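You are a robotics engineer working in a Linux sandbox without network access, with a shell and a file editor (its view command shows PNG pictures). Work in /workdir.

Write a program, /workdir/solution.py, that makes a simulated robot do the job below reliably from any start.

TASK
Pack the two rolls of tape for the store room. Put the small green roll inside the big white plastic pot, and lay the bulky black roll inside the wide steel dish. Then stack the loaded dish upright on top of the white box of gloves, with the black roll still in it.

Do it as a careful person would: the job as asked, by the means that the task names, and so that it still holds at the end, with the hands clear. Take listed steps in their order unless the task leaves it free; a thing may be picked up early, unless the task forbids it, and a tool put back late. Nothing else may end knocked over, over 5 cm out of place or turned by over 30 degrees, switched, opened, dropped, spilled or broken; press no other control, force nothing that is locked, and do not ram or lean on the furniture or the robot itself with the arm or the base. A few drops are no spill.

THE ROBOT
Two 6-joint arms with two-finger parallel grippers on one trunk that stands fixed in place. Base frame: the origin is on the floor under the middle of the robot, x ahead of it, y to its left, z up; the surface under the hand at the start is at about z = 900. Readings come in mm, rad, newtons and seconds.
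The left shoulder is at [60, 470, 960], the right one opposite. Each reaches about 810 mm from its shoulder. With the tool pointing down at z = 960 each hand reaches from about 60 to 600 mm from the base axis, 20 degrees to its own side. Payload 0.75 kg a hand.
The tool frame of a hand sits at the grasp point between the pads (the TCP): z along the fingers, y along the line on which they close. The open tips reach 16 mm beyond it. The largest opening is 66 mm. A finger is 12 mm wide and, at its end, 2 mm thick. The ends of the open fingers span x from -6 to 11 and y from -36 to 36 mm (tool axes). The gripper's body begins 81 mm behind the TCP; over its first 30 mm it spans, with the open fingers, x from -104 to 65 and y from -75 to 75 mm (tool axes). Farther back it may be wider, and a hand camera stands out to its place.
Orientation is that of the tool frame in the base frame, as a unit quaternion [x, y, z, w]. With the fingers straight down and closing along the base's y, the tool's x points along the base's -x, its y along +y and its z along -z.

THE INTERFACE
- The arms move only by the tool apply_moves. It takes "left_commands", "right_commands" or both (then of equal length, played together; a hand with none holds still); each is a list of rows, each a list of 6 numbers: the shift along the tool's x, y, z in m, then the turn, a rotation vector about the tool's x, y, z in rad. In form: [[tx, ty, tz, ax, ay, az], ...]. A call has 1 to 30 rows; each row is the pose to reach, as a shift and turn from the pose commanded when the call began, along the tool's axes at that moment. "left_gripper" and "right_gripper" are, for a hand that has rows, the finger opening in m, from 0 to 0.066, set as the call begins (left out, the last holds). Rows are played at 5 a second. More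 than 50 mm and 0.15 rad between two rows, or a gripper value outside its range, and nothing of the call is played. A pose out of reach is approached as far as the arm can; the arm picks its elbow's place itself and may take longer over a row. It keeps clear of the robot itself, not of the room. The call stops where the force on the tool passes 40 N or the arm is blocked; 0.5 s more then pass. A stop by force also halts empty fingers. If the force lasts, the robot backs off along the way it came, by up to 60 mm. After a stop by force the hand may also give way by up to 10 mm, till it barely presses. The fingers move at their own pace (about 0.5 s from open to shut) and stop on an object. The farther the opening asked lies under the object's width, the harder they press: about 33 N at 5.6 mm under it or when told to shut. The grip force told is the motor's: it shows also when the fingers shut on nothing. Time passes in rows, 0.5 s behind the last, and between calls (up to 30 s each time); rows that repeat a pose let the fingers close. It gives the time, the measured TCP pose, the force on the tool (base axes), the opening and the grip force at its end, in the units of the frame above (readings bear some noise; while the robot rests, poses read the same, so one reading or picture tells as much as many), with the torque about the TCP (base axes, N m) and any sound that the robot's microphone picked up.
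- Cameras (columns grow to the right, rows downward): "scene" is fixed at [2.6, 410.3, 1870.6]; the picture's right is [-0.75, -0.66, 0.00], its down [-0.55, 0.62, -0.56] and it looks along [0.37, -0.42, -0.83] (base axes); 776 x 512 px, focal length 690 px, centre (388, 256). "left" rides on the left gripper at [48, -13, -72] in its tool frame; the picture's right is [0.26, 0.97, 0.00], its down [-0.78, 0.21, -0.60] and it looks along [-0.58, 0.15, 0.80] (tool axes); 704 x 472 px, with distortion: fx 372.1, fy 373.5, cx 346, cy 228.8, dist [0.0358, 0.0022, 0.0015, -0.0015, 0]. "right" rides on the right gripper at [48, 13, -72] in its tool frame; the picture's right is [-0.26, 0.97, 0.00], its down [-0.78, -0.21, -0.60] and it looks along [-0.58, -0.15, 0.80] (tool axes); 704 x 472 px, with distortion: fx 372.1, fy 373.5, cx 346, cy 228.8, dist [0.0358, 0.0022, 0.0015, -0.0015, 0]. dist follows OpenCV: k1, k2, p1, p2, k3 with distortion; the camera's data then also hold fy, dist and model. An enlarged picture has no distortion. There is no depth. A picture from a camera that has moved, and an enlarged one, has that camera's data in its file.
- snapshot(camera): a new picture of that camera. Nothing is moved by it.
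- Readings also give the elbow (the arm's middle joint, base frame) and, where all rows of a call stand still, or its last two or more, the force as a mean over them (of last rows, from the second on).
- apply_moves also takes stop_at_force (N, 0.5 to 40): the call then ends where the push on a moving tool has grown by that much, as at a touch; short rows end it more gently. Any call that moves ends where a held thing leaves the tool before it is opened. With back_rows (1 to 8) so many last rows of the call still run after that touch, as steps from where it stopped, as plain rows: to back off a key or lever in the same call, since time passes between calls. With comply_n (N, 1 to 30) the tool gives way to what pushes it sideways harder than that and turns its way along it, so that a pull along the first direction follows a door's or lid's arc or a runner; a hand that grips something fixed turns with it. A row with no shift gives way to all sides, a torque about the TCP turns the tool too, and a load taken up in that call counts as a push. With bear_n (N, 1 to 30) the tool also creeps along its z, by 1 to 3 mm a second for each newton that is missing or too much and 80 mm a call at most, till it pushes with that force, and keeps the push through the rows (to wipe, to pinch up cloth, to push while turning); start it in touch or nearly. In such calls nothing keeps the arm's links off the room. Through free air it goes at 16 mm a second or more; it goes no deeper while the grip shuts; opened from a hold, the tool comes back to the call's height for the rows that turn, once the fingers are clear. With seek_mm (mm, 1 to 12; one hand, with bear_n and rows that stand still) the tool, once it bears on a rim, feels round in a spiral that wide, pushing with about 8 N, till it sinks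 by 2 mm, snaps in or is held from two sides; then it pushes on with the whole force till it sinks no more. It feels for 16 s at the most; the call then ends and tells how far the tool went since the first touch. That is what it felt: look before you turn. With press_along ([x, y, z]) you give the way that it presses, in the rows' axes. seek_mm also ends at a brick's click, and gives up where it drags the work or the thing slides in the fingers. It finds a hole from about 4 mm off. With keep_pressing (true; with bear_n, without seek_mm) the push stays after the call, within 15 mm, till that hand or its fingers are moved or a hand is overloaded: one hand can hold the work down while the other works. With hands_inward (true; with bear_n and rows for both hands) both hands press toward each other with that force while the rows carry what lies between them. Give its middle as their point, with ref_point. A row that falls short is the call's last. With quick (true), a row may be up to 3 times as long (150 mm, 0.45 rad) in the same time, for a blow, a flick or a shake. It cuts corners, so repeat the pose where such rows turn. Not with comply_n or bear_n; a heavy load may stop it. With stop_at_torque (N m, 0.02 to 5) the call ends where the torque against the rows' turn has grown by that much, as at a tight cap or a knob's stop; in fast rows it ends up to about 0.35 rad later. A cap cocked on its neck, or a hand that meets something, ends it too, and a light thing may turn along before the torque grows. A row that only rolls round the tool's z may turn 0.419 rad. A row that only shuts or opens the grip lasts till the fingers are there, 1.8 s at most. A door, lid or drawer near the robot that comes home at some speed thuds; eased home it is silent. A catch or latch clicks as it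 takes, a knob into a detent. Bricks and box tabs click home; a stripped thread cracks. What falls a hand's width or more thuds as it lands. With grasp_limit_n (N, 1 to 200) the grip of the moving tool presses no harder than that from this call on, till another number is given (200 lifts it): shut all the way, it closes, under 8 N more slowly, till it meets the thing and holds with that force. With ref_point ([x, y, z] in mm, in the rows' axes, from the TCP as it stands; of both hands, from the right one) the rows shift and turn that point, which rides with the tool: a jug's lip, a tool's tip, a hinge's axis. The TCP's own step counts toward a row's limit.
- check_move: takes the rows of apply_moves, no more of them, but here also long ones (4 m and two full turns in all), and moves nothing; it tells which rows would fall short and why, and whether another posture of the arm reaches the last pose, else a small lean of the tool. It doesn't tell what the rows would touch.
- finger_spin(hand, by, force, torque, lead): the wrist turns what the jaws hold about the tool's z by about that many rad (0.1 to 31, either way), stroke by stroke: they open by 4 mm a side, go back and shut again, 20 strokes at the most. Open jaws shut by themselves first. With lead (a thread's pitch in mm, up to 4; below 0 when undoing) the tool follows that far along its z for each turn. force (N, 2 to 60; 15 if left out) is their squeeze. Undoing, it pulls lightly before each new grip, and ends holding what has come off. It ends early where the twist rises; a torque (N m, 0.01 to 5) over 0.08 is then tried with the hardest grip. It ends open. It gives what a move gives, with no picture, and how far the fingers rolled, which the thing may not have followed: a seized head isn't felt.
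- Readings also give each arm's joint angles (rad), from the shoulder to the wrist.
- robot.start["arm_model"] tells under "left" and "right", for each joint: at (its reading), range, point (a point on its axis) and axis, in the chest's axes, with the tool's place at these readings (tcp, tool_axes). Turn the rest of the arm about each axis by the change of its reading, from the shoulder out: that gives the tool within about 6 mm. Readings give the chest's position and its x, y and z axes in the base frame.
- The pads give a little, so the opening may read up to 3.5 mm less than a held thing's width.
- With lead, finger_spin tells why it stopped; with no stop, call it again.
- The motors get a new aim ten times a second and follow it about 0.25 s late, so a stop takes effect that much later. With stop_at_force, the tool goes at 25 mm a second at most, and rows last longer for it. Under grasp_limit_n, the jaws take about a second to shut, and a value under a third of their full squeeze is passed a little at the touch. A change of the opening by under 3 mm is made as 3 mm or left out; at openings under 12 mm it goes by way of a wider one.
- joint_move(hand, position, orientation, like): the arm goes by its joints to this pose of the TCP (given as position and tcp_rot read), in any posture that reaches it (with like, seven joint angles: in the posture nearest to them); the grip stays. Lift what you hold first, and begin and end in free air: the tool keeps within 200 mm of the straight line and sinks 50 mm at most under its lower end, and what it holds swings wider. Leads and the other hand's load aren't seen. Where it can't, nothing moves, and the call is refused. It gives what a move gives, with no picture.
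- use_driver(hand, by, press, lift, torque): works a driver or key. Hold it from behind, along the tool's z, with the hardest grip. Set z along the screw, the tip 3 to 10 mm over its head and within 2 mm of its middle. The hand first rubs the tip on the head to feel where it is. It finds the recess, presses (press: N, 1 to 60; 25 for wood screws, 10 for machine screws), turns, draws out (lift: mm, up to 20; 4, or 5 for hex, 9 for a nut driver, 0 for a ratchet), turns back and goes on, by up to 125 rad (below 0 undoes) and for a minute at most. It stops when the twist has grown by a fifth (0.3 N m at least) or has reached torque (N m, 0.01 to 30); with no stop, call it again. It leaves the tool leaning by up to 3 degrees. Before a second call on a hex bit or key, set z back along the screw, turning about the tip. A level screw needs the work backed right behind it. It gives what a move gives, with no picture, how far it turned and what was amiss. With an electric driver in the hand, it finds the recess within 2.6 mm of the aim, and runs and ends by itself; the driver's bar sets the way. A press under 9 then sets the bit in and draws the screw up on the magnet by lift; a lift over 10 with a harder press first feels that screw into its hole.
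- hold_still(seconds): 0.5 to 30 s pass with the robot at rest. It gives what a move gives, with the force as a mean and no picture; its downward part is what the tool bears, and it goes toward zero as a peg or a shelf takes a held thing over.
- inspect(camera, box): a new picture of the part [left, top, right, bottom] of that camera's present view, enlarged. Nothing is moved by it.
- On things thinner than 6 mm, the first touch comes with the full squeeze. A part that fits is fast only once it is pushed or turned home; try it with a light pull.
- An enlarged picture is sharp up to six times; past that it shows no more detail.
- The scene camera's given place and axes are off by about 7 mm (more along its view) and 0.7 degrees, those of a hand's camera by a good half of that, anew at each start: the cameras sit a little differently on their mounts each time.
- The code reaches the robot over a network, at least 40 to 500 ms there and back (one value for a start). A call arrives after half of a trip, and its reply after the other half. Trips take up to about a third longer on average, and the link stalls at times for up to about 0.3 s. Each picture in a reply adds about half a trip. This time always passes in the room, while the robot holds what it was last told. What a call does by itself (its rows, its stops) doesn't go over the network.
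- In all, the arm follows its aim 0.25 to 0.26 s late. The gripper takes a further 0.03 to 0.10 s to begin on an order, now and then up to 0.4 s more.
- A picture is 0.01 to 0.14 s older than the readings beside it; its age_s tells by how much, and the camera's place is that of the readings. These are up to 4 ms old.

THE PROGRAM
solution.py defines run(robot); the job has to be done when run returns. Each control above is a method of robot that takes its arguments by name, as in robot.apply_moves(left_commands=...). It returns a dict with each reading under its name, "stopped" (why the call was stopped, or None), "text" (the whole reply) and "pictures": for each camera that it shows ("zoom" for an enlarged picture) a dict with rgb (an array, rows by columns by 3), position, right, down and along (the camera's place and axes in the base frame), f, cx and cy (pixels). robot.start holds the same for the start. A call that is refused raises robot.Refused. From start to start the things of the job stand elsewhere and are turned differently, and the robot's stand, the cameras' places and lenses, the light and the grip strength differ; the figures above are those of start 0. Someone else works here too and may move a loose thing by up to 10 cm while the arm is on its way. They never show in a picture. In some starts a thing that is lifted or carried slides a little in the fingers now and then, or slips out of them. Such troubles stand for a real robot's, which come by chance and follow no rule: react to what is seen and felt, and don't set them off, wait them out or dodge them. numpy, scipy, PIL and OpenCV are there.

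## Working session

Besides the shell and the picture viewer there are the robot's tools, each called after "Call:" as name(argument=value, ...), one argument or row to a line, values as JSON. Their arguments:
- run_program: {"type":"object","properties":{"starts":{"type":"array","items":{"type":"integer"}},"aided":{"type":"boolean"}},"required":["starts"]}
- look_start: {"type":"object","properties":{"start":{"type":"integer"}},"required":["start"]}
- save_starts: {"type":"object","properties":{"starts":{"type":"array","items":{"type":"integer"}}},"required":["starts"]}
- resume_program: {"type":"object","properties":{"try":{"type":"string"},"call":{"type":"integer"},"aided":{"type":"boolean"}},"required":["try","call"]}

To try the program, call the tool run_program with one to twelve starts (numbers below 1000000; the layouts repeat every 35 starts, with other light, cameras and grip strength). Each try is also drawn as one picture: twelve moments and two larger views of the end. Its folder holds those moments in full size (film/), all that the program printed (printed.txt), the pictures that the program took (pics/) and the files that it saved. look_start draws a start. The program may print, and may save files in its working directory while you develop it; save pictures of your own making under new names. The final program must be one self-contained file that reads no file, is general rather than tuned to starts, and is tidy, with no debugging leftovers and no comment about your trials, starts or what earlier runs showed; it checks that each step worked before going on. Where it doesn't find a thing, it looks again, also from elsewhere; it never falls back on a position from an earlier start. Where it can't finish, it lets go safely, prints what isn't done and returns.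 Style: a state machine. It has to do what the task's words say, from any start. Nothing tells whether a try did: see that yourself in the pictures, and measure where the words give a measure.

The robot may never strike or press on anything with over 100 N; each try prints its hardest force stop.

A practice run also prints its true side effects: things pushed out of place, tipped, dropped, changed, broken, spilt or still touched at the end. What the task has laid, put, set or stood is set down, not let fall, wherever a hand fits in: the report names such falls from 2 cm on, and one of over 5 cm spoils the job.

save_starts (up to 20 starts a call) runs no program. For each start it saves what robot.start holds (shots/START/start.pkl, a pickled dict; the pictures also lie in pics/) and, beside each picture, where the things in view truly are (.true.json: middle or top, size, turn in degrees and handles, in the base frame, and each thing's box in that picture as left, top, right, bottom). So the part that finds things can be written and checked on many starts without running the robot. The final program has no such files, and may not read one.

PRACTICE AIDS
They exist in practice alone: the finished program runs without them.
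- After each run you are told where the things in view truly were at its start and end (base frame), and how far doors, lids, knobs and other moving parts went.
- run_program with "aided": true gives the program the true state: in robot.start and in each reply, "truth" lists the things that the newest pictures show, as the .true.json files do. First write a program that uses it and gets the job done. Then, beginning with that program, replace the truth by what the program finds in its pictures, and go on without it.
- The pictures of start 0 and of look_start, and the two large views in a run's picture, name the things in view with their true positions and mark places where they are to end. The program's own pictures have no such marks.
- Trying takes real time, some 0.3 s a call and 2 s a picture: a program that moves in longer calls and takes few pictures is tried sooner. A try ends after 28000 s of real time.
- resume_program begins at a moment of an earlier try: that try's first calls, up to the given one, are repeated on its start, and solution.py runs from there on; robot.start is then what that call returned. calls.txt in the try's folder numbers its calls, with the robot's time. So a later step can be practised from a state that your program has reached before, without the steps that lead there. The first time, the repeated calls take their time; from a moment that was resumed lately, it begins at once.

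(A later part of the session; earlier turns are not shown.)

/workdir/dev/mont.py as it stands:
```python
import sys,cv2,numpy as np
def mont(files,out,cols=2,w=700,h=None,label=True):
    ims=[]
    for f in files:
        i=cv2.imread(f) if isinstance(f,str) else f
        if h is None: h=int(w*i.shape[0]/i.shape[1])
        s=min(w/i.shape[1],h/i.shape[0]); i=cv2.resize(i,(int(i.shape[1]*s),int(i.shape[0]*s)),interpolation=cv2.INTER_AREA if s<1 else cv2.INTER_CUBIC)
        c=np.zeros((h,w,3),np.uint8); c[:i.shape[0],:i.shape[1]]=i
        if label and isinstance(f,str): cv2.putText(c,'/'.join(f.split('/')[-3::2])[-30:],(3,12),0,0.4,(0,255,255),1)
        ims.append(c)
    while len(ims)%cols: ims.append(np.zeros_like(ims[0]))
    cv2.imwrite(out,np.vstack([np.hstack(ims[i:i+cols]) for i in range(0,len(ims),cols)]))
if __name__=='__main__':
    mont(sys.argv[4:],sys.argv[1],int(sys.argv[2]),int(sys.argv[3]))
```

```bash
cd /workdir; cat src/c_arm.py; cat dev/e5.py; cat dev/lib.py
```

```text
# ------------------------------------------------------------------------------------- arms

DOWN = Rot.from_quat([0.0, 1.0, 0.0, 0.0])
OPEN = 66.0
TIP = np.array([3.4, 0.0, 16.0])


@dataclass(frozen=True)
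class Pose:
    position: np.ndarray
    rotation: Rot

    def moved(self, shift):
        return Pose(self.position + shift, self.rotation)

    def to_base(self, points):
        return self.rotation.apply(points) + self.position

    def to_tool(self, points):
        return self.rotation.inv().apply(points - self.position)

    def turned(self, turn, about):
        return Pose(about + turn.apply(self.position - about), turn * self.rotation)


class Blocked(Exception):
    """A move was stopped by a force that was not expected."""


class Link:
    """The robot's controls together with its newest readings."""

    def __init__(self, robot):
        self.robot = robot
        self.readings = robot.start

    def call(self, control, **arguments):
        reply = getattr(self.robot, control)(**arguments)
        if "left_position" in reply:
            self.readings = reply
        return reply


class Arm:
    """One arm.  Its poses are the readings, corrected by the tilt that its camera has measured."""

    def __init__(self, link, name):
        self.link, self.name = link, name
        self.side = 1 if name == "left" else -1
        start = link.robot.start
        model = start["arm_model"][name]
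        shoulder, elbow, wrist = (np.array(model["point"][k]) for k in (1, 3, 5))
        self.shoulder = shoulder + start["chest position"]
        self.upper, self.fore = np.linalg.norm(elbow - shoulder), np.linalg.norm(wrist - elbow)
        self.hand = np.linalg.norm(model["tcp"] - wrist)
        self.camera = HandCamera(self.side)
        self.skew = Rot.identity()
        self.aim = self._read_rotation()

    def _read(self, what):
        return np.array(self.link.readings[f"{self.name}_{what}"], float)

    def _read_rotation(self):
        return Rot.from_quat(self._read("tcp_rot"))

    @property
    def pose(self):
        return Pose(self._read("position"), self.skew * self._read_rotation())

    @property
    def gap(self):
        return float(self._read("finger_gap"))

    def view(self):
        picture = self.link.call("snapshot", camera=self.name)["pictures"][self.name]
        return self.camera.view(picture, self.pose.position, self.pose.rotation, self.gap)

    def posture(self, pose):
        """Shoulder-to-wrist distance, bend of the wrist, roll of the hand, elbow and wrist for a pose."""
        _, across, axis = (self.skew.inv() * pose.rotation).as_matrix().T
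        wrist = pose.position - self.hand * axis
        distance = np.linalg.norm(wrist - self.shoulder)
        line = (wrist - self.shoulder) / distance
        run = min((distance ** 2 + self.upper ** 2 - self.fore ** 2) / (2 * distance), self.upper)
        elbow = self.shoulder + run * line + np.sqrt(self.upper ** 2 - run ** 2) * unit(UP - line[2] * line)
        hinge = unit(np.cross(wrist - elbow, axis))
        roll = np.degrees(np.arctan2(np.cross(hinge, across) @ axis, hinge @ across))
        return distance, angle_between(wrist - elbow, axis), roll, elbow, wrist

    def slack(self, pose):
        """How far a pose lies inside the arm's limits, in mm or thirds of a degree; below 0 it is outside."""
        distance, bend, roll, _, _ = self.posture(pose)
        return min(self.upper + self.fore - 8 - distance, distance - 170,
                   3 * (123 - bend), 3 * (bend - 15), 3 * (168 - abs(roll)))

    def within_reach(self, pose):
        """The pose, with the hand leaning away from the shoulder as far as it takes to reach it."""
        axis = unit(np.cross(pose.position - self.shoulder, UP))
        leaned = [Pose(pose.position, Rot.from_rotvec(axis * lean, degrees=True) * pose.rotation)
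                  for lean in range(0, 61, 2)]
        return next((p for p in leaned if self.slack(p) > 8), pose)

    def between(self, a, b, count):
        """Poses from a to b on a straight line, with the hand rolling the way that its joint allows."""
        leans = [turn_onto(-UP, p.rotation.apply(UP)) for p in (a, b)]
        yaws = []
        for pose, lean in zip((a, b), leans):
            yaw = bearing((lean.inv() * pose.rotation).apply([-1.0, 0, 0]))
            natural = bearing(pose.position - self.shoulder) - self.posture(pose)[2]
            yaws.append(natural + (yaw - natural + 180) % 360 - 180)
        return [Pose(a.position + t * (b.position - a.position),
                     Rot.from_rotvec((1 - t) * leans[0].as_rotvec() + t * leans[1].as_rotvec())
                     * Rot.from_euler("z", yaws[0] + t * (yaws[1] - yaws[0]), degrees=True) * DOWN)
                for t in np.linspace(0, 1, count + 1)[1:]]

    def play(self, poses, gap=None, **options):
        """Send poses as rows, each as a change from the pose now read; gives why the arm stopped, or None."""
        here = self.pose
        for first in range(0, len(poses), 30):
            chunk = poses[first:first + 30]
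            turns = [self.skew.inv() * p.rotation * here.rotation.inv() * self.skew for p in chunk]
            rows = [[*(self.aim.inv().apply(p.position - here.position) / 1000),
                     *self.aim.inv().apply(turn.as_rotvec())] for p, turn in zip(chunk, turns)]
            arguments = {f"{self.name}_commands": [[float(v) for v in row] for row in rows], **options}
            if gap is not None:
                arguments[f"{self.name}_gripper"] = float(np.clip(gap, 0, OPEN)) / 1000
            stopped = self.link.call("apply_moves", **arguments)["stopped"]
            self.aim, here = turns[-1] * self.aim, chunk[-1]
            if (self.aim * self._read_rotation().inv()).magnitude() > np.radians(5):
                self.aim = self._read_rotation()
            if stopped:
                return stopped
        return None

    def line(self, a, b, step, turn_step=6.0, lean=False):
        """Poses from a to b, close enough together for rows."""
        count = max(int(np.ceil(np.linalg.norm(b.position - a.position) / step)), 1)
        while True:
            poses = self.between(a, b, count)
            if lean:
                poses = [self.within_reach(p) for p in poses[:-1]] + [b]
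            widest = max(np.degrees((p.rotation * q.rotation.inv()).magnitude()) for p, q in zip([a] + poses, poses))
            if widest <= turn_step or count > 150:
                return poses
            count = int(np.ceil(count * max(widest / turn_step, 1.1)))

    def move(self, *targets, step=30.0, turn_step=7.0, gap=None, lean=False):
        poses = [self.pose]
        for target in targets:
            poses += self.line(poses[-1], target, step, turn_step, lean)
        stopped = self.play(poses[1:] + poses[-1:], gap)
        if stopped:
            raise Blocked(stopped)

    def settle(self, target, tolerance=1.5, tries=4):
        """Make up for what the soft joints have left undone."""
        for _ in range(tries):
            if np.linalg.norm(self.pose.position - target.position) < tolerance:
                break
            self.move(target, step=4.0, turn_step=2.0)

    def set_gap(self, gap, **options):
        self.play([self.pose] * 6, gap, **options)

import pickle
NAMES=dict(green='insulating tape',pot='waste water pot',black='duct tape',dish='steel parts dish',box='box of nitrile gloves')
np.set_printoptions(suppress=True,precision=1,linewidth=200)
def wall_grip(place,az,radius,height,sign,flare=0,pitch=0):
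    u=heading(np.float64(az)); z=-UP*np.cos(np.radians(flare))-u*np.sin(np.radians(flare)); y=sign*(u*np.cos(np.radians(flare))-UP*np.sin(np.radians(flare)))
    R=Rot.from_matrix(np.array([np.cross(y,z),y,z]).T)*Rot.from_euler('y',pitch,degrees=True)
    return Pose(place.foot+radius*u+height*UP-R.apply(TIP),R)
def run(robot):
    link=Link(robot);L,Rr=Arm(link,'left'),Arm(link,'right')
    def T(k):
        r=robot.snapshot(camera='scene'); t={t['name']:t for t in r['truth']}
        return t.get(NAMES[k])
    t0={t['name']:t for t in robot.start['truth']}
    P={k:Place(np.array([*t0[v]['centre'][:2],900.]),UP) for k,v in NAMES.items()}
    def fresh():
        r=robot.snapshot(camera='scene'); t={t['name']:t for t in r['truth']}
        for k,v in NAMES.items():
            if v in t: P[k]=Place(np.array([*t[v]['centre'][:2],900.]),UP)
    def st(a,tag,*ks):
        r=link.readings;n=a.name
        print(tag,'t',r['t'],a.pose.position,'F',r[n+'_ft_force'],'T',r[n+'_wrist_torque'],'gap',a.gap,r[n+'_grip_force'],[(k,(lambda t:t and (t['centre'],t['tilt'],t['foot_top_z']))(T(k))) for k in ks])
    def look(a,sh,near,span,hide=None):
        v=a.view()
        p=locate(v,sh,near,span,12,5); print('  look',p.foot,p.up*57,'q%.2f seen%.2f'%(p.quality,p.seen))
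        if p.quality>.6:
            turn=turn_onto(p.up,UP); a.skew=turn*a.skew; o=a.pose.position
            return Place(o+turn.apply(p.foot-o),UP)
        return near
    def over(a,p,sh,R):
        return a.within_reach(Pose(p.at(sh.height)-R.apply([-.35,.09*a.side,.93])*170,R))
    def shot(a):
        v=View(robot.start['pictures']['scene']);u=v.project(a.pose.position);robot.inspect(camera='scene',box=[int(x) for x in (u[0]-90,u[1]-70,u[0]+90,u[1]+70)]);a.view()
    def pick(a,sh,p,az,rad,h,sign,gap,flare=0,pitch=0):
        g=wall_grip(p,az,rad,h,sign,flare,pitch)
        a.move(over(a,p,sh,g.rotation),gap=66,lean=True); p=look(a,sh,p,40)
        g=wall_grip(p,az,rad,h,sign,flare,pitch); hov=g.moved(-g.rotation.apply(UP)*(sh.height-h+30))
        a.move(hov,step=15); p=look(a,sh,p,16)
        g=wall_grip(p,az,rad,h,sign,flare,pitch); hov=g.moved(-g.rotation.apply(UP)*(sh.height-h+15))
        a.move(hov,step=6,gap=gap);a.settle(hov);a.move(g,step=4);a.settle(g);print('  want',g.position);st(a,'at');a.view()
        return p
    # green
    a=L;az=bearing(P['green'].foot-a.shoulder)+90
    P['green0']=P['green'];pg=pick(a,GREEN,P['green'],az,24.2,8,1,32); a.set_gap(0); st(a,'shut','green')
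    a.move(Pose(a.pose.position*[1,1,0]+[0,0,1085],a.pose.rotation),step=15,lean=True); st(a,'up','green'); shot(a)
    R=a.pose.rotation; R=turn_onto(R.apply(UP),-UP)*R
    fresh(); pot=Place(P['pot'].foot+pg.foot-P['green0'].foot,UP)
    a.move(Pose(pot.at(200)+R.apply([0,-80,0]),R),step=20,lean=True); a.view()
    a.move(Pose(pot.at(185)+R.apply([0,12,0]),R),step=20,lean=True); a.view()
    g=Pose(pot.at(165)+R.apply([-5,12,0]),R); a.move(g,step=6); a.settle(g); a.view()
    g=Pose(pot.at(140)+R.apply([-5,12,0]),R); a.move(g,step=6); a.view()
    for z in (120,85,70,62,58,54,50,46,42):
        if link.readings['left_ft_force'][2]>18: break
        g=Pose(pot.at(z)+R.apply([-5,12,0]),R); a.move(g,step=4); st(a,'in %d'%z)
    shot(a); st(a,'deep','green','pot'); a.set_gap(24); st(a,'open','green','pot');a.view()
    a.move(a.pose.moved(UP*150),step=10,gap=14); a.move(Pose(np.array([300,470,1160.]),DOWN),gap=66); st(a,'done','green','pot')
    # black
    fresh();a=Rr;az=bearing(a.shoulder-P['dish'].foot)
    pick(a,BLACK,P['black'],az,47.7,23,1,44); a.set_gap(0); st(a,'shut','black'); z0=a.pose.position[2];R=a.pose.rotation
    a.move(a.pose.moved(UP*70),step=8); st(a,'up','black'); shot(a)
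    fresh();g=wall_grip(Place(P['dish'].at(65),UP),az,47.7,23,1); a.move(g,step=15); a.settle(g); st(a,'over','black'); shot(a)
    for z in (40,25,18,14,10,6):
        a.move(wall_grip(Place(P['dish'].at(z),UP),az,47.7-2,23,1),step=4); st(a,'lay %d'%z,*(['black'] if z<20 else []))
    a.set_gap(30); st(a,'open','black','dish'); a.move(a.pose.moved(UP*80),step=10)
    # dish
    pick(a,DISH,P['dish'],az,66.5,23,1,14,flare=18); shot(a); a.set_gap(0); st(a,'shut','dish','black'); shot(a)
    for k in range(4):
        a.move(a.pose.moved(UP*(12 if k<3 else 55)),step=4); st(a,'up','dish','black')
    shot(a)
    link.call('hold_still',seconds=10); st(a,'wait','dish','black')
    a.move(a.pose.moved(-UP*70),step=4);st(a,'down','dish','black')
    for k in range(6):
        a.move(a.pose.moved(-UP*4),step=4); st(a,'down','dish')
    a.set_gap(14); st(a,'open','dish','black')
    a.move(a.pose.moved(-a.pose.rotation.apply(UP)*80),step=8); st(a,'end','dish','black')
import pickle,json,sys,glob,time
sys.path.insert(0,'/workdir/dev')
exec(''.join(open(f).read() for f in sorted(glob.glob('/workdir/src/[ab]_*.py'))))
from mont import mont
np.set_printoptions(suppress=True,precision=1,linewidth=200)
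NAMES=dict(green='insulating tape',pot='waste water pot',black='duct tape',dish='steel parts dish',box='box of nitrile gloves')
SH=dict(green=GREEN,pot=POT,black=BLACK,dish=DISH,box=BOX)
def truth(things):
    T={t['name']:t for t in things}
    return {k:Place(np.array([*T[v]['centre'][:2],T[v]['foot_top_z'][0]]),UP,T[v]['yaw'] if k=='box' else 0) for k,v in NAMES.items() if v in T}
def draw(view,items,im=None):
    if im is None:
        im=np.ascontiguousarray((255*(view.rgb[...,::-1]/255)**0.8).astype(np.uint8)); im[view.usable<.5,0]+=40
    for sh,pl,col in items:
        if pl is None: continue
        for e in visible_edges(view,sh,pl):
            for u in view.project(pl.rotation.apply(e.points)+pl.foot):
                if abs(u).max()<3000: cv2.circle(im,(int(u[0]*16+8)-8,int(u[1]*16+8)-8),12,col,-1,cv2.LINE_AA,4)
        u=view.project(pl.at(sh.height))
        if abs(u).max()<3000: cv2.putText(im,'%.2f'%pl.quality,(int(u[0])-15,int(u[1])),0,0.5,(0,255,255),1)
    return im
```

```bash
cd /workdir; cat runs/008_start2/printed.txt | cut -c1-260; ls runs/008_start2/pics | grep png | tr '\n' ' '; cat dev/t1.py dev/mont.py
```

```text
  look [441.7 297.4 902.5] [-2.5  1.4 56.9] q0.97 seen1.00
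  look [435.  301.5 900.6] [-0.1 -0.  57. ] q0.99 seen0.92
  want [447.7 322.3 924.6]
at t 8.8 [448.1 322.1 924.7] F [2.2, -1.3, 5.8] T [0.22, 0.28, -0.07] gap 31.8 0.1 []
shut t 10.9 [448.3 322.2 924.2] F [5.8, -2.9, 10.5] T [0.15, 0.43, -0.01] gap 13.6 32.8 [('green', ([437.0, 306.0, 910.0], 0, [900.0, 919.0]))]
up t 14.0 [ 448.   321.8 1069.9] F [-2.8, 1.3, -8.4] T [-0.17, -0.28, -0.04] gap 13.6 32.7 [('green', ([437.0, 306.0, 1055.0], 2, [1045.0, 1066.0]))]
in 120 t 26.2 [ 298.1  232.4 1024.6] F [1.7, -0.5, 5.4] T [0.21, 0.28, -0.03] gap 13.3 33.1 []
in 85 t 29.0 [298.6 232.  985.7] F [0.9, -1.0, 5.3] T [0.25, 0.27, -0.03] gap 13.3 32.7 []
in 70 t 30.5 [298.6 231.6 971.8] F [1.0, -0.2, 6.2] T [0.28, 0.25, -0.04] gap 13.3 32.7 []
in 62 t 31.9 [298.2 231.3 961.7] F [0.5, -1.9, 5.1] T [0.24, 0.29, -0.03] gap 13.3 33.1 []
in 58 t 32.9 [297.2 231.  958.5] F [1.2, -1.7, 5.2] T [0.33, 0.16, -0.03] gap 13.3 33.0 []
in 54 t 34.0 [298.6 229.1 957.5] F [1.7, -3.5, 12.9] T [-0.29, 0.55, -0.19] gap 13.3 33.0 []
in 50 t 35.2 [299.4 228.9 957.4] F [5.4, -3.7, 24.4] T [-0.69, 1.07, -0.21] gap 13.3 33.0 []
deep t 35.2 [299.4 228.9 957.4] F [5.4, -3.7, 24.4] T [-0.69, 1.07, -0.21] gap 13.3 33.0 [('green', ([291.0, 217.0, 943.0], 2, [932.0, 953.0])), ('pot', ([290.0, 227.0, 965.0], 0, [900.0, 1031.0]))]
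open t 38.2 [298.9 228.4 958. ] F [-4.0, 3.6, -2.4] T [-0.24, -0.2, 0.04] gap 24.5 0.1 [('green', ([292.0, 216.0, 913.0], 0, [904.0, 923.0])), ('pot', ([292.0, 229.0, 965.0], 0, [900.0, 1030.0]))]
done t 44.8 [ 300.6  469.9 1164.8] F [0.5, -1.9, -8.7] T [0.09, -0.35, 0.08] gap 66.1 0.0 [('green', ([291.0, 219.0, 913.0], 0, [904.0, 923.0])), ('pot', ([291.0, 232.0, 965.0], 0, [900.0, 1030.0]))]
  look [ 312.9 -322.7  899.4] [ 0.7  1.8 57. ] q0.91 seen0.97
  look [ 316.8 -316.5  900.4] [-0.1  0.1 57. ] q0.61 seen0.70
  want [ 289.8 -355.8  939.5]
at t 58.7 [ 289.5 -356.2  939. ] F [-1.8, -0.8, 4.1] T [-0.03, 0.05, -0.03] gap 44.1 0.1 []
shut t 60.8 [ 289.2 -356.1  938.5] F [-5.3, -3.5, 1.3] T [0.13, -0.3, -0.05] gap 18.9 29.6 [('black', ([315.0, -314.0, 924.0], 0, [900.0, 948.0]))]
up t 63.5 [ 287.4 -357.6  997.7] F [0.7, 0.5, -11.8] T [0.0, -0.35, -0.01] gap 18.9 29.4 [('black', ([313.0, -316.0, 982.0], 1, [956.0, 1008.0]))]
over t 69.6 [ 283.1  -76.7 1004.6] F [-10.0, -16.6, -9.0] T [0.19, -0.25, -0.01] gap 18.9 29.9 [('black', ([307.0, -34.0, 990.0], 1, [965.0, 1015.0]))]
lay 40 t 72.0 [286.  -75.6 982.5] F [1.4, 2.7, 4.7] T [-0.56, 0.21, 0.01] gap 18.9 29.7 []
lay 25 t 73.8 [286.4 -75.2 964.6] F [2.8, 2.0, 4.5] T [-0.54, 0.19, 0.04] gap 18.9 29.4 []
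lay 18 t 75.0 [285.7 -76.2 956.5] F [2.4, 3.3, 4.8] T [-0.54, 0.19, 0.07] gap 18.9 29.5 [('black', ([309.0, -34.0, 943.0], 1, [917.0, 968.0]))]
lay 14 t 76.0 [286.1 -76.7 953.4] F [2.8, 3.0, 6.1] T [-0.43, 0.35, -0.02] gap 18.9 29.1 [('black', ([310.0, -35.0, 939.0], 1, [914.0, 964.0]))]
lay 10 t 77.4 [286.3 -76.7 951.7] F [6.2, 7.9, 15.6] T [-0.71, 0.44, -0.16] gap 18.9 29.6 [('black', ([310.0, -35.0, 938.0], 0, [914.0, 963.0]))]
lay 6 t 78.7 [286.2 -76.8 951.6] F [4.7, 3.8, 21.3] T [-0.87, 0.47, -0.08] gap 18.9 29.3 [('black', ([310.0, -34.0, 939.0], 1, [913.0, 964.0]))]
open t 81.6 [286.2 -76.6 951.9] F [-4.1, -5.9, -2.8] T [0.29, -0.14, -0.02] gap 29.7 0.0 [('black', ([310.0, -34.0, 938.0], 0, [914.0, 962.0])), ('dish', ([311.0, -38.0, 921.0], 0, [900.0, 942.0]))]
  look [314.9 -39.6 897.9] [ 0.4 -0.4 57. ] q0.52 seen0.97
  look [315.4 -39.2 900.1] [-0.1 -0.6 57. ] q0.54 seen0.64
  want [272.2 -98.1 938.2]
at t 96.1 [273.2 -98.2 938.2] F [0.4, 1.9, 7.4] T [-0.41, 0.12, 0.02] gap 13.6 0.1 []
shut t 98.4 [273.2 -98.2 938. ] F [0.0, 1.9, 7.3] T [-0.23, -0.09, -0.04] gap 2.4 32.8 [('dish', ([311.0, -38.0, 921.0], 0, [900.0, 942.0])), ('black', ([310.0, -34.0, 938.0], 0, [914.0, 962.0]))]
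up t 100.2 [272.4 -99.3 939.2] F [-2.8, -3.8, -7.5] T [0.51, -0.4, 0.04] gap 2.4 32.2 [('dish', ([310.0, -39.0, 922.0], 1, [899.0, 944.0])), ('black', ([310.0, -35.0, 939.0], 1, [913.0, 964.0]))]
up t 101.7 [ 271.6 -100.9  944.5] F [-1.0, -3.2, -9.5] T [0.26, -0.27, 0.08] gap 2.4 32.8 [('dish', ([309.0, -41.0, 923.0], 3, [898.0, 949.0])), ('black', ([309.0, -37.0, 940.0], 3, [912.0, 969.0]))]
up t 103.3 [ 270.6 -102.2  950. ] F [-1.3, -1.7, -14.0] T [0.03, -0.12, 0.05] gap 2.4 33.1 [('dish', ([307.0, -43.0, 925.0], 6, [897.0, 954.0])), ('black', ([308.0, -38.0, 942.0], 6, [910.0, 974.0]))]
up t 107.1 [ 272.   -99.6 1000.9] F [1.5, 0.6, -14.9] T [-0.01, -0.08, 0.0] gap 2.4 32.7 [('dish', ([308.0, -40.0, 975.0], 8, [944.0, 1005.0])), ('black', ([308.0, -35.0, 991.0], 8, [958.0, 1025.0]))]
wait t 118.1 [ 271.8  -98.3 1005.4] F [3.5, 6.2, -9.5] T [-0.12, 0.06, -0.02] gap 2.4 33.6 [('dish', ([308.0, -39.0, 979.0], 8, [949.0, 1010.0])), ('black', ([308.0, -33.0, 996.0], 8, [962.0, 1030.0]))]
down t 122.6 [ 270.8 -100.1  953.6] F [1.2, 1.4, 1.5] T [-0.7, 0.55, 0.02] gap 2.4 33.0 [('dish', ([308.0, -41.0, 930.0], 6, [901.0, 958.0])), ('black', ([308.0, -36.0, 946.0], 6, [915.0, 978.0]))]
down t 123.8 [271.3 -99.6 948.8] F [1.2, 1.2, 3.1] T [-0.73, 0.54, -0.04] gap 2.4 32.4 [('dish', ([308.0, -40.0, 925.0], 6, [897.0, 953.0]))]
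down t 124.9 [271.1 -99.8 946.4] F [0.7, 0.6, 4.6] T [-0.68, 0.54, -0.04] gap 2.4 33.1 [('dish', ([308.0, -40.0, 924.0], 4, [898.0, 951.0]))]
down t 125.9 [271.5 -99.5 943.8] F [-0.2, 0.7, 4.7] T [-0.53, 0.38, 0.01] gap 2.4 32.7 [('dish', ([309.0, -39.0, 923.0], 3, [898.0, 948.0]))]
down t 127.0 [271.4 -99.3 941.5] F [0.2, 0.3, 5.2] T [-0.36, 0.32, -0.02] gap 2.4 32.8 [('dish', ([309.0, -39.0, 922.0], 2, [899.0, 945.0]))]
down t 128.1 [271.1 -99.5 938.8] F [-0.2, -0.6, 8.0] T [-0.28, 0.2, -0.07] gap 2.4 33.0 [('dish', ([309.0, -39.0, 921.0], 0, [900.0, 943.0]))]
down t 129.2 [271.7 -98.6 938. ] F [-1.8, -2.6, 13.2] T [-0.31, 0.13, -0.09] gap 2.4 32.7 [('dish', ([309.0, -38.0, 921.0], 0, [900.0, 942.0]))]
open t 131.9 [271.7 -98.7 938. ] F [-0.4, -1.5, 0.5] T [0.14, 0.02, -0.04] gap 14.3 0.0 [('dish', ([310.0, -38.0, 921.0], 0, [900.0, 942.0])), ('black', ([309.0, -35.0, 938.0], 0, [914.0, 962.0]))]
end t 134.9 [ 259.  -120.2  994.5] F [0.9, 0.0, -8.6] T [0.41, -0.15, 0.0] gap 14.3 0.1 [('dish', ([308.0, -40.0, 921.0], 0, [900.0, 942.0])), ('black', ([308.0, -37.0, 938.0], 0, [914.0, 962.0]))]
000_left.png 000_right.png 000_scene.png 002_left.png 005_left.png 008_left.png 011_scene.png 013_scene.png 014_zoom.png 015_left.png 016_scene.png 018_left.png 021_left.png 024_left.png 026_left.png 036_zoom.png 037_left.png 038_scene.png 039_scene.png 041_scene.png 042_scene.png 043_left.png 047_scene.png 048_scene.png 049_scene.png 052_right.png 054_right.png 059_right.png 061_scene.png 063_scene.png 064_zoom.png 065_right.png 066_scene.png 070_scene.png 071_zoom.png 072_right.png 077_scene.png 079_scene.png 081_scene.png 083_scene.png 085_scene.png 086_scene.png 089_right.png 092_right.png 099_right.png 100_zoom.png 101_right.png 103_scene.png 104_scene.png 105_zoom.png 106_right.png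 108_scene.png 109_scene.png 111_scene.png 112_scene.png 114_scene.png 115_scene.png 117_scene.png 118_scene.png 119_zoom.png 120_right.png 123_scene.png 124_scene.png 126_scene.png 127_scene.png 129_scene.png 131_scene.png 133_scene.png 135_scene.png 137_scene.png 139_scene.png 141_scene.png 142_scene.png 144_scene.png 145_scene.png from lib import *
ss=[int(a) for a in sys.argv[1:]] or range(35)
for s in ss:
    d=pickle.load(open(f'shots/{s}/start.pkl','rb'));T=truth(json.load(open(f'shots/{s}/pics/000_scene.true.json'))['things'])
    v=View(d['pictures']['scene']);out=[];items=[]
    for k,sh in SH.items():
        t=time.process_time();c=[refine(v,sh,p,3,0.5) for p in survey(v,sh)]
        ok=[apart(p.foot,T[k].foot)<32 for p in c]
        out.append(k+' '+' '.join(('*' if o else '')+'%.2f'%p.quality for p,o in zip(c,ok))+' (%.1fs)'%(time.process_time()-t))
        items+=[(sh,p,(0,0,255) if o else (255,0,255)) for p,o in zip(c,ok) if o or p.quality>.4]
    print(s,' | '.join(out),flush=True); cv2.imwrite(f'view/s{s}.png',draw(v,items))
import sys,cv2,numpy as np
def mont(files,out,cols=2,w=700,h=None,label=True):
    ims=[]
    for f in files:
        i=cv2.imread(f) if isinstance(f,str) else f
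        if h is None: h=int(w*i.shape[0]/i.shape[1])
        s=min(w/i.shape[1],h/i.shape[0]); i=cv2.resize(i,(int(i.shape[1]*s),int(i.shape[0]*s)),interpolation=cv2.INTER_AREA if s<1 else cv2.INTER_CUBIC)
        c=np.zeros((h,w,3),np.uint8); c[:i.shape[0],:i.shape[1]]=i
        if label and isinstance(f,str): cv2.putText(c,'/'.join(f.split('/')[-3::2])[-30:],(3,12),0,0.4,(0,255,255),1)
        ims.append(c)
    while len(ims)%cols: ims.append(np.zeros_like(ims[0]))
    cv2.imwrite(out,np.vstack([np.hstack(ims[i:i+cols]) for i in range(0,len(ims),cols)]))
if __name__=='__main__':
    mont(sys.argv[4:],sys.argv[1],int(sys.argv[2]),int(sys.argv[3]))
```

```bash
cd /workdir; P=runs/008_start2/pics; python dev/mont.py view/a.png 4 480 $P/015_left.png $P/018_left.png $P/021_left.png $P/024_left.png $P/036_zoom.png $P/043_left.png $P/064_zoom.png $P/065_right.png $P/071_zoom.png $P/072_right.png $P/089_right.png $P/092_right.png $P/100_zoom.png $P/101_right.png $P/119_zoom.png $P/120_right.png; (python dev/t1.py $(seq 0 2 34) > view/t1a.txt 2>&1 &) ; (python dev/t1.py $(seq 1 2 33) > view/t1b.txt 2>&1 &); sleep 1
```

```text
(no output)
```

View /workdir/view/a.png

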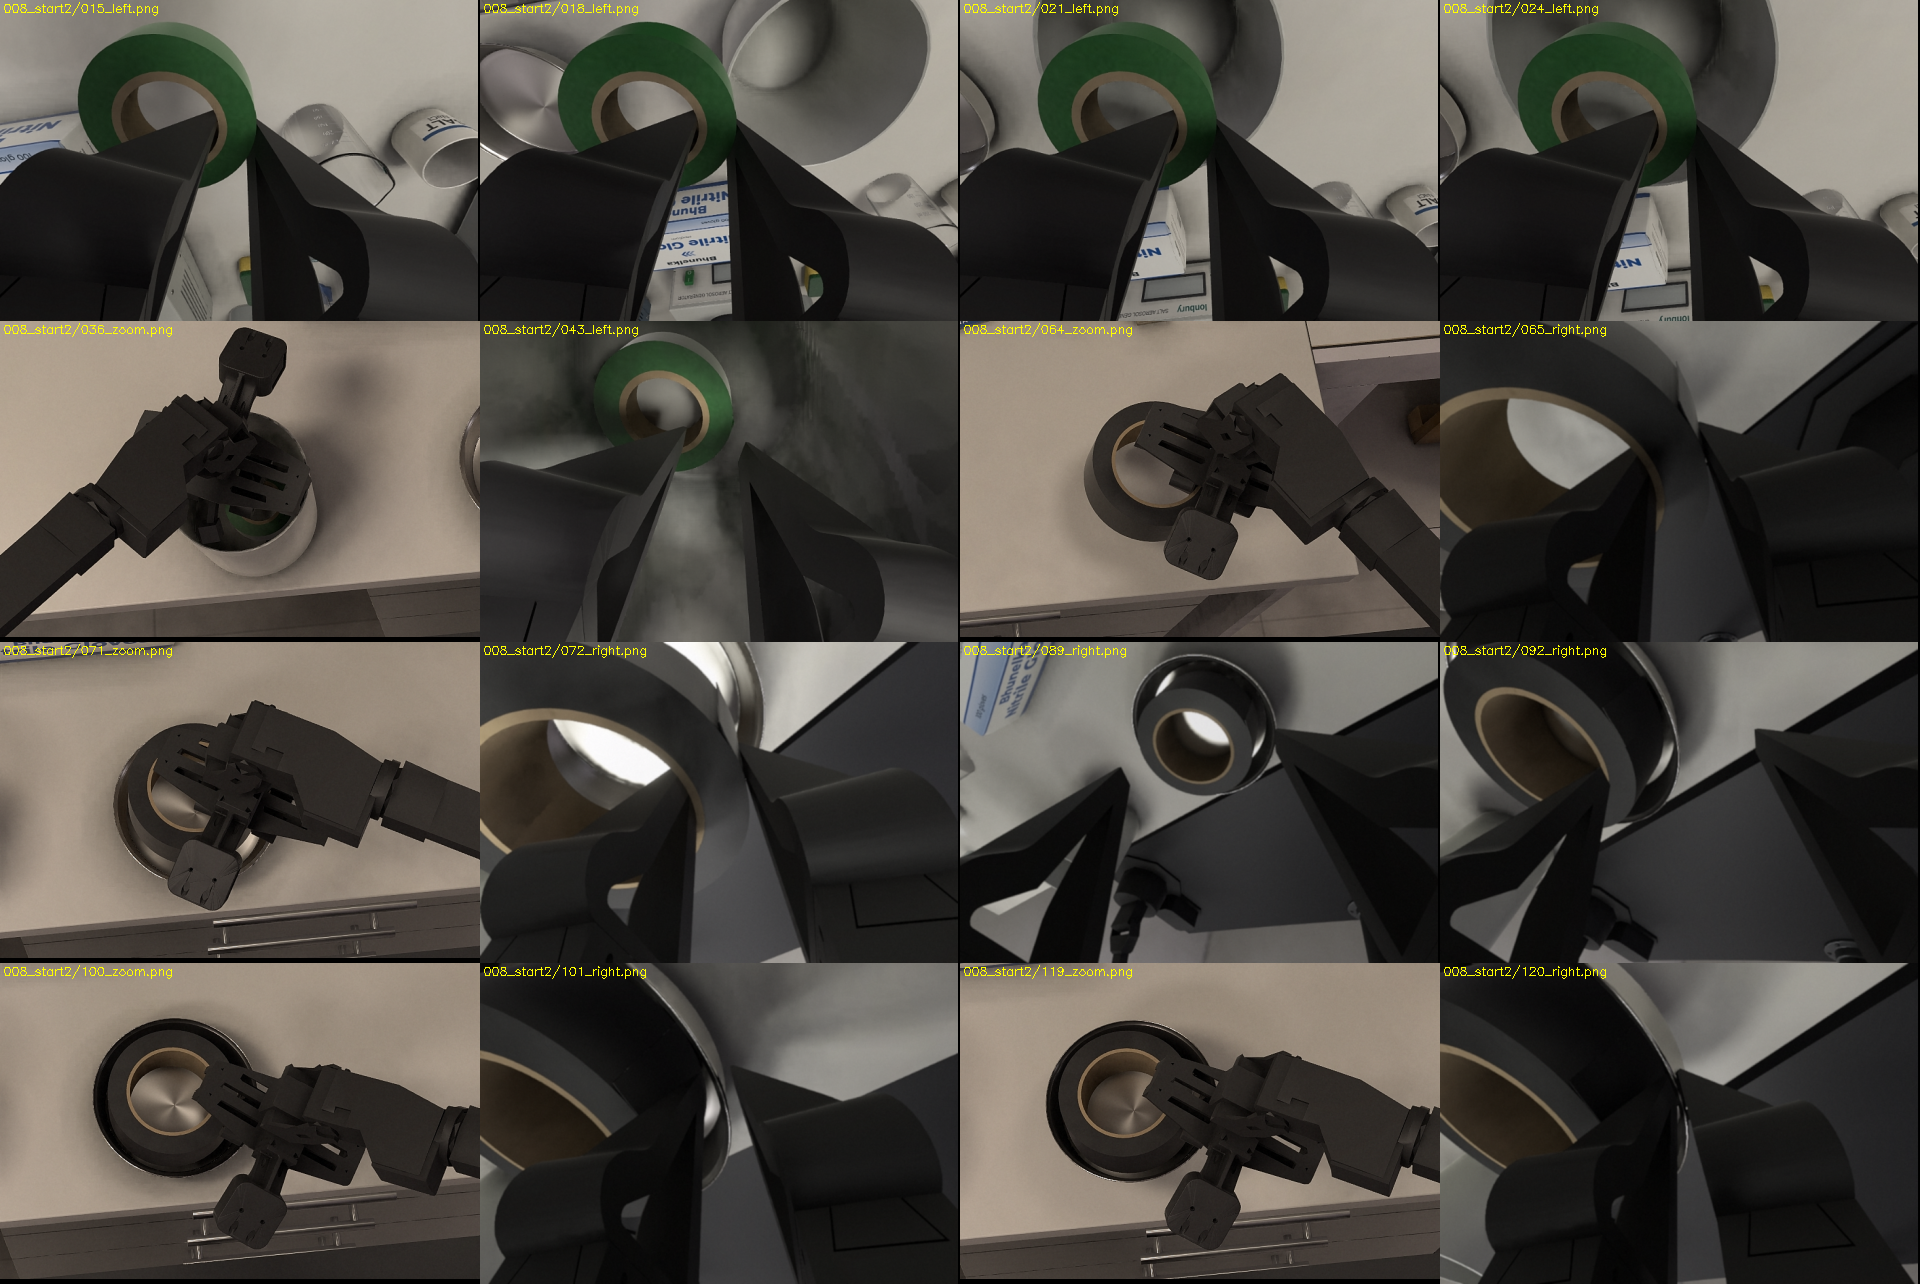

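```bash
cd /workdir; sleep 200; cat view/t1a.txt view/t1b.txt | sort -n | sed 's/ ([0-9.]*s)//g'; python - <<'E'
import pickle,numpy as np
np.set_printoptions(suppress=True,precision=2,linewidth=200)
for s in range(35):
    d=pickle.load(open(f'shots/{s}/start.pkl','rb'));p=d['pictures']['scene']
    print(s,np.round(p['position']),np.array(p['along']),round(p['f']),p['rgb'].shape[:2],np.round(d['left_position']),np.round(d['right_position']))
E
```

```text
0 green *0.96 0.00 0.00 | pot *0.76 0.37 0.31 | black *0.89 0.34 0.15 | dish *0.94 0.44 0.53 | box *0.44 0.24 0.58
1 green *0.75 0.09 | pot *0.69 0.45 0.25 | black *0.83 0.25 0.16 | dish *0.92 0.55 0.48 | box *0.62 0.36 0.27
2 green *0.80 0.06 | pot *0.76 0.45 0.28 | black *0.86 0.21 0.13 | dish *0.98 0.48 0.48 | box *0.66 0.28 0.42
3 green *0.87 0.12 | pot *0.76 0.50 0.52 | black *0.85 0.12 0.18 | dish *0.92 0.51 0.49 | box *0.56 0.64 0.17
4 green *0.81 0.09 0.04 | pot *0.75 0.41 0.33 | black *0.87 0.24 0.15 | dish *0.93 0.50 0.44 | box *0.52 0.58 0.25
5 green *0.94 0.16 0.00 | pot *0.80 0.37 0.35 | black *0.88 0.14 0.13 | dish *0.97 0.29 0.56 | box *0.47 0.21 0.19
6 green *0.96 0.08 | pot *0.83 0.49 0.22 | black *0.95 0.18 0.06 | dish *0.99 0.48 0.39 | box *0.65 0.62 *0.35
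7 green *0.85 0.05 | pot *0.79 0.46 0.31 | black *0.73 0.19 0.16 | dish *0.90 0.44 0.39 | box *0.54 0.28 0.44
8 green *0.86 0.00 0.00 | pot *0.80 0.43 0.42 | black *0.79 0.35 0.09 | dish *0.96 0.51 0.55 | box 0.68 *0.42 *0.06
9 green *0.90 0.01 0.00 | pot *0.91 0.46 0.45 | black *0.98 0.20 0.19 | dish *0.98 0.51 0.41 | box *0.68 0.28 0.33
10 green *0.77 0.13 | pot *0.80 0.48 0.25 | black *0.86 *0.08 0.10 | dish 0.52 *0.92 0.43 | box 0.58 *0.26 0.27
11 green *0.80 0.00 0.05 | pot *0.59 0.60 0.35 | black *0.87 0.31 0.22 | dish *0.95 0.49 0.31 | box *0.64 0.36 0.29
12 green *0.83 | pot *0.72 0.53 0.32 | black *0.93 0.18 0.11 | dish *0.96 0.45 0.55 | box *0.71 0.49 0.26
13 green *0.80 0.05 0.05 | pot *0.79 0.42 0.39 | black *0.85 0.22 0.07 | dish *0.95 0.49 0.40 | box *0.54 0.70 0.16
14 green *0.91 0.00 0.07 | pot *0.75 0.43 0.38 | black *0.82 0.31 0.23 | dish *0.98 0.43 0.54 | box *0.49 0.70 0.23
15 green *0.95 0.21 0.03 | pot *0.71 0.51 0.34 | black *0.88 0.31 0.40 | dish *0.94 0.57 0.48 | box 0.04 *0.37 0.35
16 green *0.92 0.01 0.00 | pot *0.76 0.40 0.50 | black *0.80 0.10 0.05 | dish *0.90 0.49 0.42 | box 0.46 *0.42 0.26
17 green *0.83 0.00 | pot 0.43 0.30 0.35 | black *0.78 0.11 0.07 | dish *0.92 0.36 0.38 | box 0.29 *0.47 0.27
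18 green *0.61 0.00 0.00 | pot *0.53 0.42 0.38 | black *0.31 0.10 0.12 | dish *0.84 0.33 0.48 | box 0.32 0.20 0.24
19 green *0.91 0.11 0.04 | pot *0.74 0.46 0.42 | black *0.97 0.37 0.12 | dish *0.92 *0.44 0.38 | box *0.51 0.73 0.22
20 green *0.93 0.03 0.04 | pot *0.88 0.51 0.41 | black *0.70 0.32 0.21 | dish *0.92 0.55 0.43 | box *0.49 0.42 0.38
21 green 0.95 *0.03 0.00 | pot 0.88 0.49 0.32 | black *0.88 0.04 0.02 | dish *0.96 0.40 0.32 | box 0.56 0.13 0.21
22 green *0.81 0.04 0.01 | pot *0.80 0.43 0.48 | black *0.89 0.38 0.24 | dish *0.95 0.54 0.57 | box *0.33 0.55 0.36
23 green *0.90 0.08 0.11 | pot *0.71 0.50 0.23 | black *0.75 0.10 0.11 | dish *0.92 0.48 0.43 | box *0.81 0.77 0.33
24 green *0.96 0.01 0.00 | pot *0.74 0.46 0.29 | black *1.00 0.23 0.18 | dish *0.95 0.52 0.44 | box *0.84 0.74 0.17
25 green *0.85 0.00 | pot *0.83 0.49 0.32 | black *0.96 0.35 0.12 | dish *0.96 0.59 *0.53 | box *0.82 0.51 0.24
26 green *0.88 0.00 0.00 | pot *0.84 0.45 0.33 | black *0.88 0.22 0.19 | dish *0.90 0.43 0.54 | box *0.69 0.19 0.28
27 green *0.88 0.01 0.05 | pot *0.89 0.46 0.26 | black *0.48 0.42 0.16 | dish *0.92 0.60 0.51 | box *0.50 0.31 0.29
28 green *0.85 | pot *0.81 0.41 0.32 | black *0.82 0.18 0.06 | dish *0.95 0.53 0.48 | box *0.62 0.67 0.21
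29 green *0.98 0.02 0.01 | pot *0.80 0.37 0.30 | black *0.91 0.26 0.14 | dish *0.90 0.53 0.47 | box *0.66 0.59 0.20
30 green *0.81 0.11 0.00 | pot *0.41 0.46 0.23 | black 0.85 0.35 0.21 | dish 0.51 0.46 *0.63 | box *0.56 0.27 0.18
31 green *0.98 0.05 0.00 | pot *0.83 0.50 0.44 | black *0.87 0.22 0.13 | dish *0.93 0.56 0.52 | box *0.78 0.56 0.26
32 green *0.80 | pot *0.80 0.51 0.22 | black *0.88 0.18 0.06 | dish *0.94 0.43 0.46 | box *0.62 0.73 0.37
33 green *0.96 0.03 0.01 | pot *0.78 0.42 0.40 | black *0.90 0.35 0.19 | dish *0.91 0.51 0.53 | box *0.58 0.71 0.20
34 green 0.10 0.00 0.00 | pot *0.63 0.64 0.40 | black *0.36 0.16 0.06 | dish *0.90 0.40 0.53 | box *0.58 0.42 0.38
0 [   3.  410. 1871.] [ 0.37 -0.42 -0.83] 690 (512, 776) [ 300.  470. 1158.] [ 300. -470. 1158.]
1 [  14.  -29. 1988.] [ 0.34  0.03 -0.94] 588 (512, 776) [ 300.  470. 1158.] [ 300. -470. 1159.]
2 [ -88.   43. 2330.] [ 0.31 -0.03 -0.95] 703 (512, 776) [ 301.  470. 1158.] [ 301. -471. 1159.]
3 [-136. -125. 2309.] [ 0.33  0.08 -0.94] 703 (512, 776) [ 301.  470. 1158.] [ 300. -470. 1158.]
4 [  48.   66. 1995.] [ 0.32 -0.06 -0.95] 593 (512, 776) [ 301.  470. 1158.] [ 301. -470. 1159.]
5 [-111. -502. 1736.] [ 0.44  0.54 -0.72] 574 (512, 776) [ 300.  470. 1158.] [ 300. -470. 1158.]
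6 [  17. -146. 1976.] [ 0.33  0.13 -0.94] 622 (512, 776) [ 300.  470. 1158.] [ 301. -470. 1158.]
7 [  39.  -22. 1993.] [ 0.33  0.02 -0.94] 586 (512, 776) [ 301.  470. 1158.] [ 300. -470. 1159.]
8 [-115.  551. 2154.] [ 0.36 -0.42 -0.83] 703 (512, 776) [ 300.  470. 1158.] [ 301. -470. 1158.]
9 [ -78. -480. 1770.] [ 0.44  0.5  -0.74] 578 (512, 776) [ 300.  470. 1158.] [ 300. -470. 1158.]
10 [-131. -137. 2318.] [ 0.36  0.1  -0.93] 703 (512, 776) [ 300.  470. 1158.] [ 300. -470. 1158.]
11 [ 209.  -60. 2038.] [ 0.02  0.08 -1.  ] 507 (512, 776) [ 300.  470. 1159.] [ 300. -470. 1158.]
12 [ -40.   53. 2335.] [ 0.27 -0.11 -0.96] 703 (512, 776) [ 300.  470. 1158.] [ 300. -470. 1158.]
13 [  37.  -24. 2002.] [ 0.28  0.02 -0.96] 590 (512, 776) [ 300.  470. 1158.] [ 301. -470. 1158.]
14 [  18.  171. 1981.] [ 0.27 -0.13 -0.95] 656 (512, 776) [ 300.  470. 1158.] [ 300. -470. 1158.]
15 [ -57.  534. 1766.] [ 0.38 -0.58 -0.72] 667 (512, 776) [ 300.  470. 1158.] [ 300. -470. 1158.]
16 [ -39. -550. 1746.] [ 0.39  0.58 -0.71] 545 (512, 776) [ 300.  470. 1157.] [ 301. -470. 1158.]
17 [  84. -194. 1978.] [ 0.27  0.23 -0.93] 492 (512, 776) [ 295.  197. 1218.] [ 301. -470. 1158.]
18 [  -1. -572. 1750.] [ 0.38  0.58 -0.72] 530 (512, 776) [ 300.  469. 1158.] [ 301. -470. 1158.]
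19 [-118.  654. 2118.] [ 0.31 -0.5  -0.81] 703 (512, 776) [ 300.  470. 1158.] [ 301. -470. 1158.]
20 [ 361.  -66. 2046.] [-0.05  0.08 -1.  ] 556 (512, 776) [ 301.  470. 1158.] [ 301. -470. 1158.]
21 [ -10. -504. 1800.] [ 0.39  0.54 -0.75] 497 (512, 776) [ 301.  470. 1158.] [ 300. -470. 1158.]
22 [ -36.  585. 2179.] [ 0.31 -0.43 -0.85] 703 (512, 776) [ 300.  470. 1158.] [ 301. -470. 1158.]
23 [   4.  114. 1999.] [ 0.35 -0.1  -0.93] 635 (512, 776) [ 300.  470. 1158.] [ 293. -199. 1216.]
24 [  74.   86. 2003.] [ 0.27 -0.11 -0.96] 703 (512, 776) [ 300.  470. 1158.] [ 300. -470. 1158.]
25 [-268.  438. 2125.] [ 0.5  -0.34 -0.8 ] 703 (512, 776) [ 300.  470. 1158.] [ 300. -470. 1159.]
26 [  -3. -152. 2044.] [ 0.34  0.04 -0.94] 703 (512, 776) [ 300.  470. 1158.] [ 290. -204. 1218.]
27 [ 146.  353. 2010.] [ 0.15 -0.39 -0.91] 587 (512, 776) [ 301.  470. 1158.] [ 292. -201. 1217.]
28 [  48.  -57. 1993.] [ 0.36  0.06 -0.93] 588 (512, 776) [ 300.  470. 1158.] [ 301. -470. 1158.]
29 [  23.  119. 1980.] [ 0.36 -0.01 -0.93] 703 (512, 776) [ 300.  470. 1158.] [ 300. -470. 1159.]
30 [-177.  740. 2001.] [ 0.38 -0.54 -0.75] 703 (512, 776) [ 284.  213. 1218.] [ 301. -470. 1158.]
31 [ -98. -968. 1893.] [ 0.29  0.72 -0.64] 703 (512, 776) [ 275.  225. 1218.] [ 300. -470. 1159.]
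32 [ -62.  154. 2303.] [ 0.37 -0.13 -0.92] 703 (512, 776) [ 300.  470. 1157.] [ 300. -471. 1158.]
33 [  48.  430. 1871.] [ 0.33 -0.44 -0.83] 703 (512, 776) [ 300.  470. 1158.] [ 300. -471. 1158.]
34 [  -2. -692. 1630.] [ 0.38  0.72 -0.57] 588 (512, 776) [ 300.  470. 1158.] [ 300. -470. 1158.]
```

```bash
cd /workdir; python dev/mont.py view/a.png 3 660 view/s17.png view/s18.png view/s21.png view/s30.png view/s34.png view/s13.png view/s31.png view/s27.png view/s15.png
```

```text
(no output)
```

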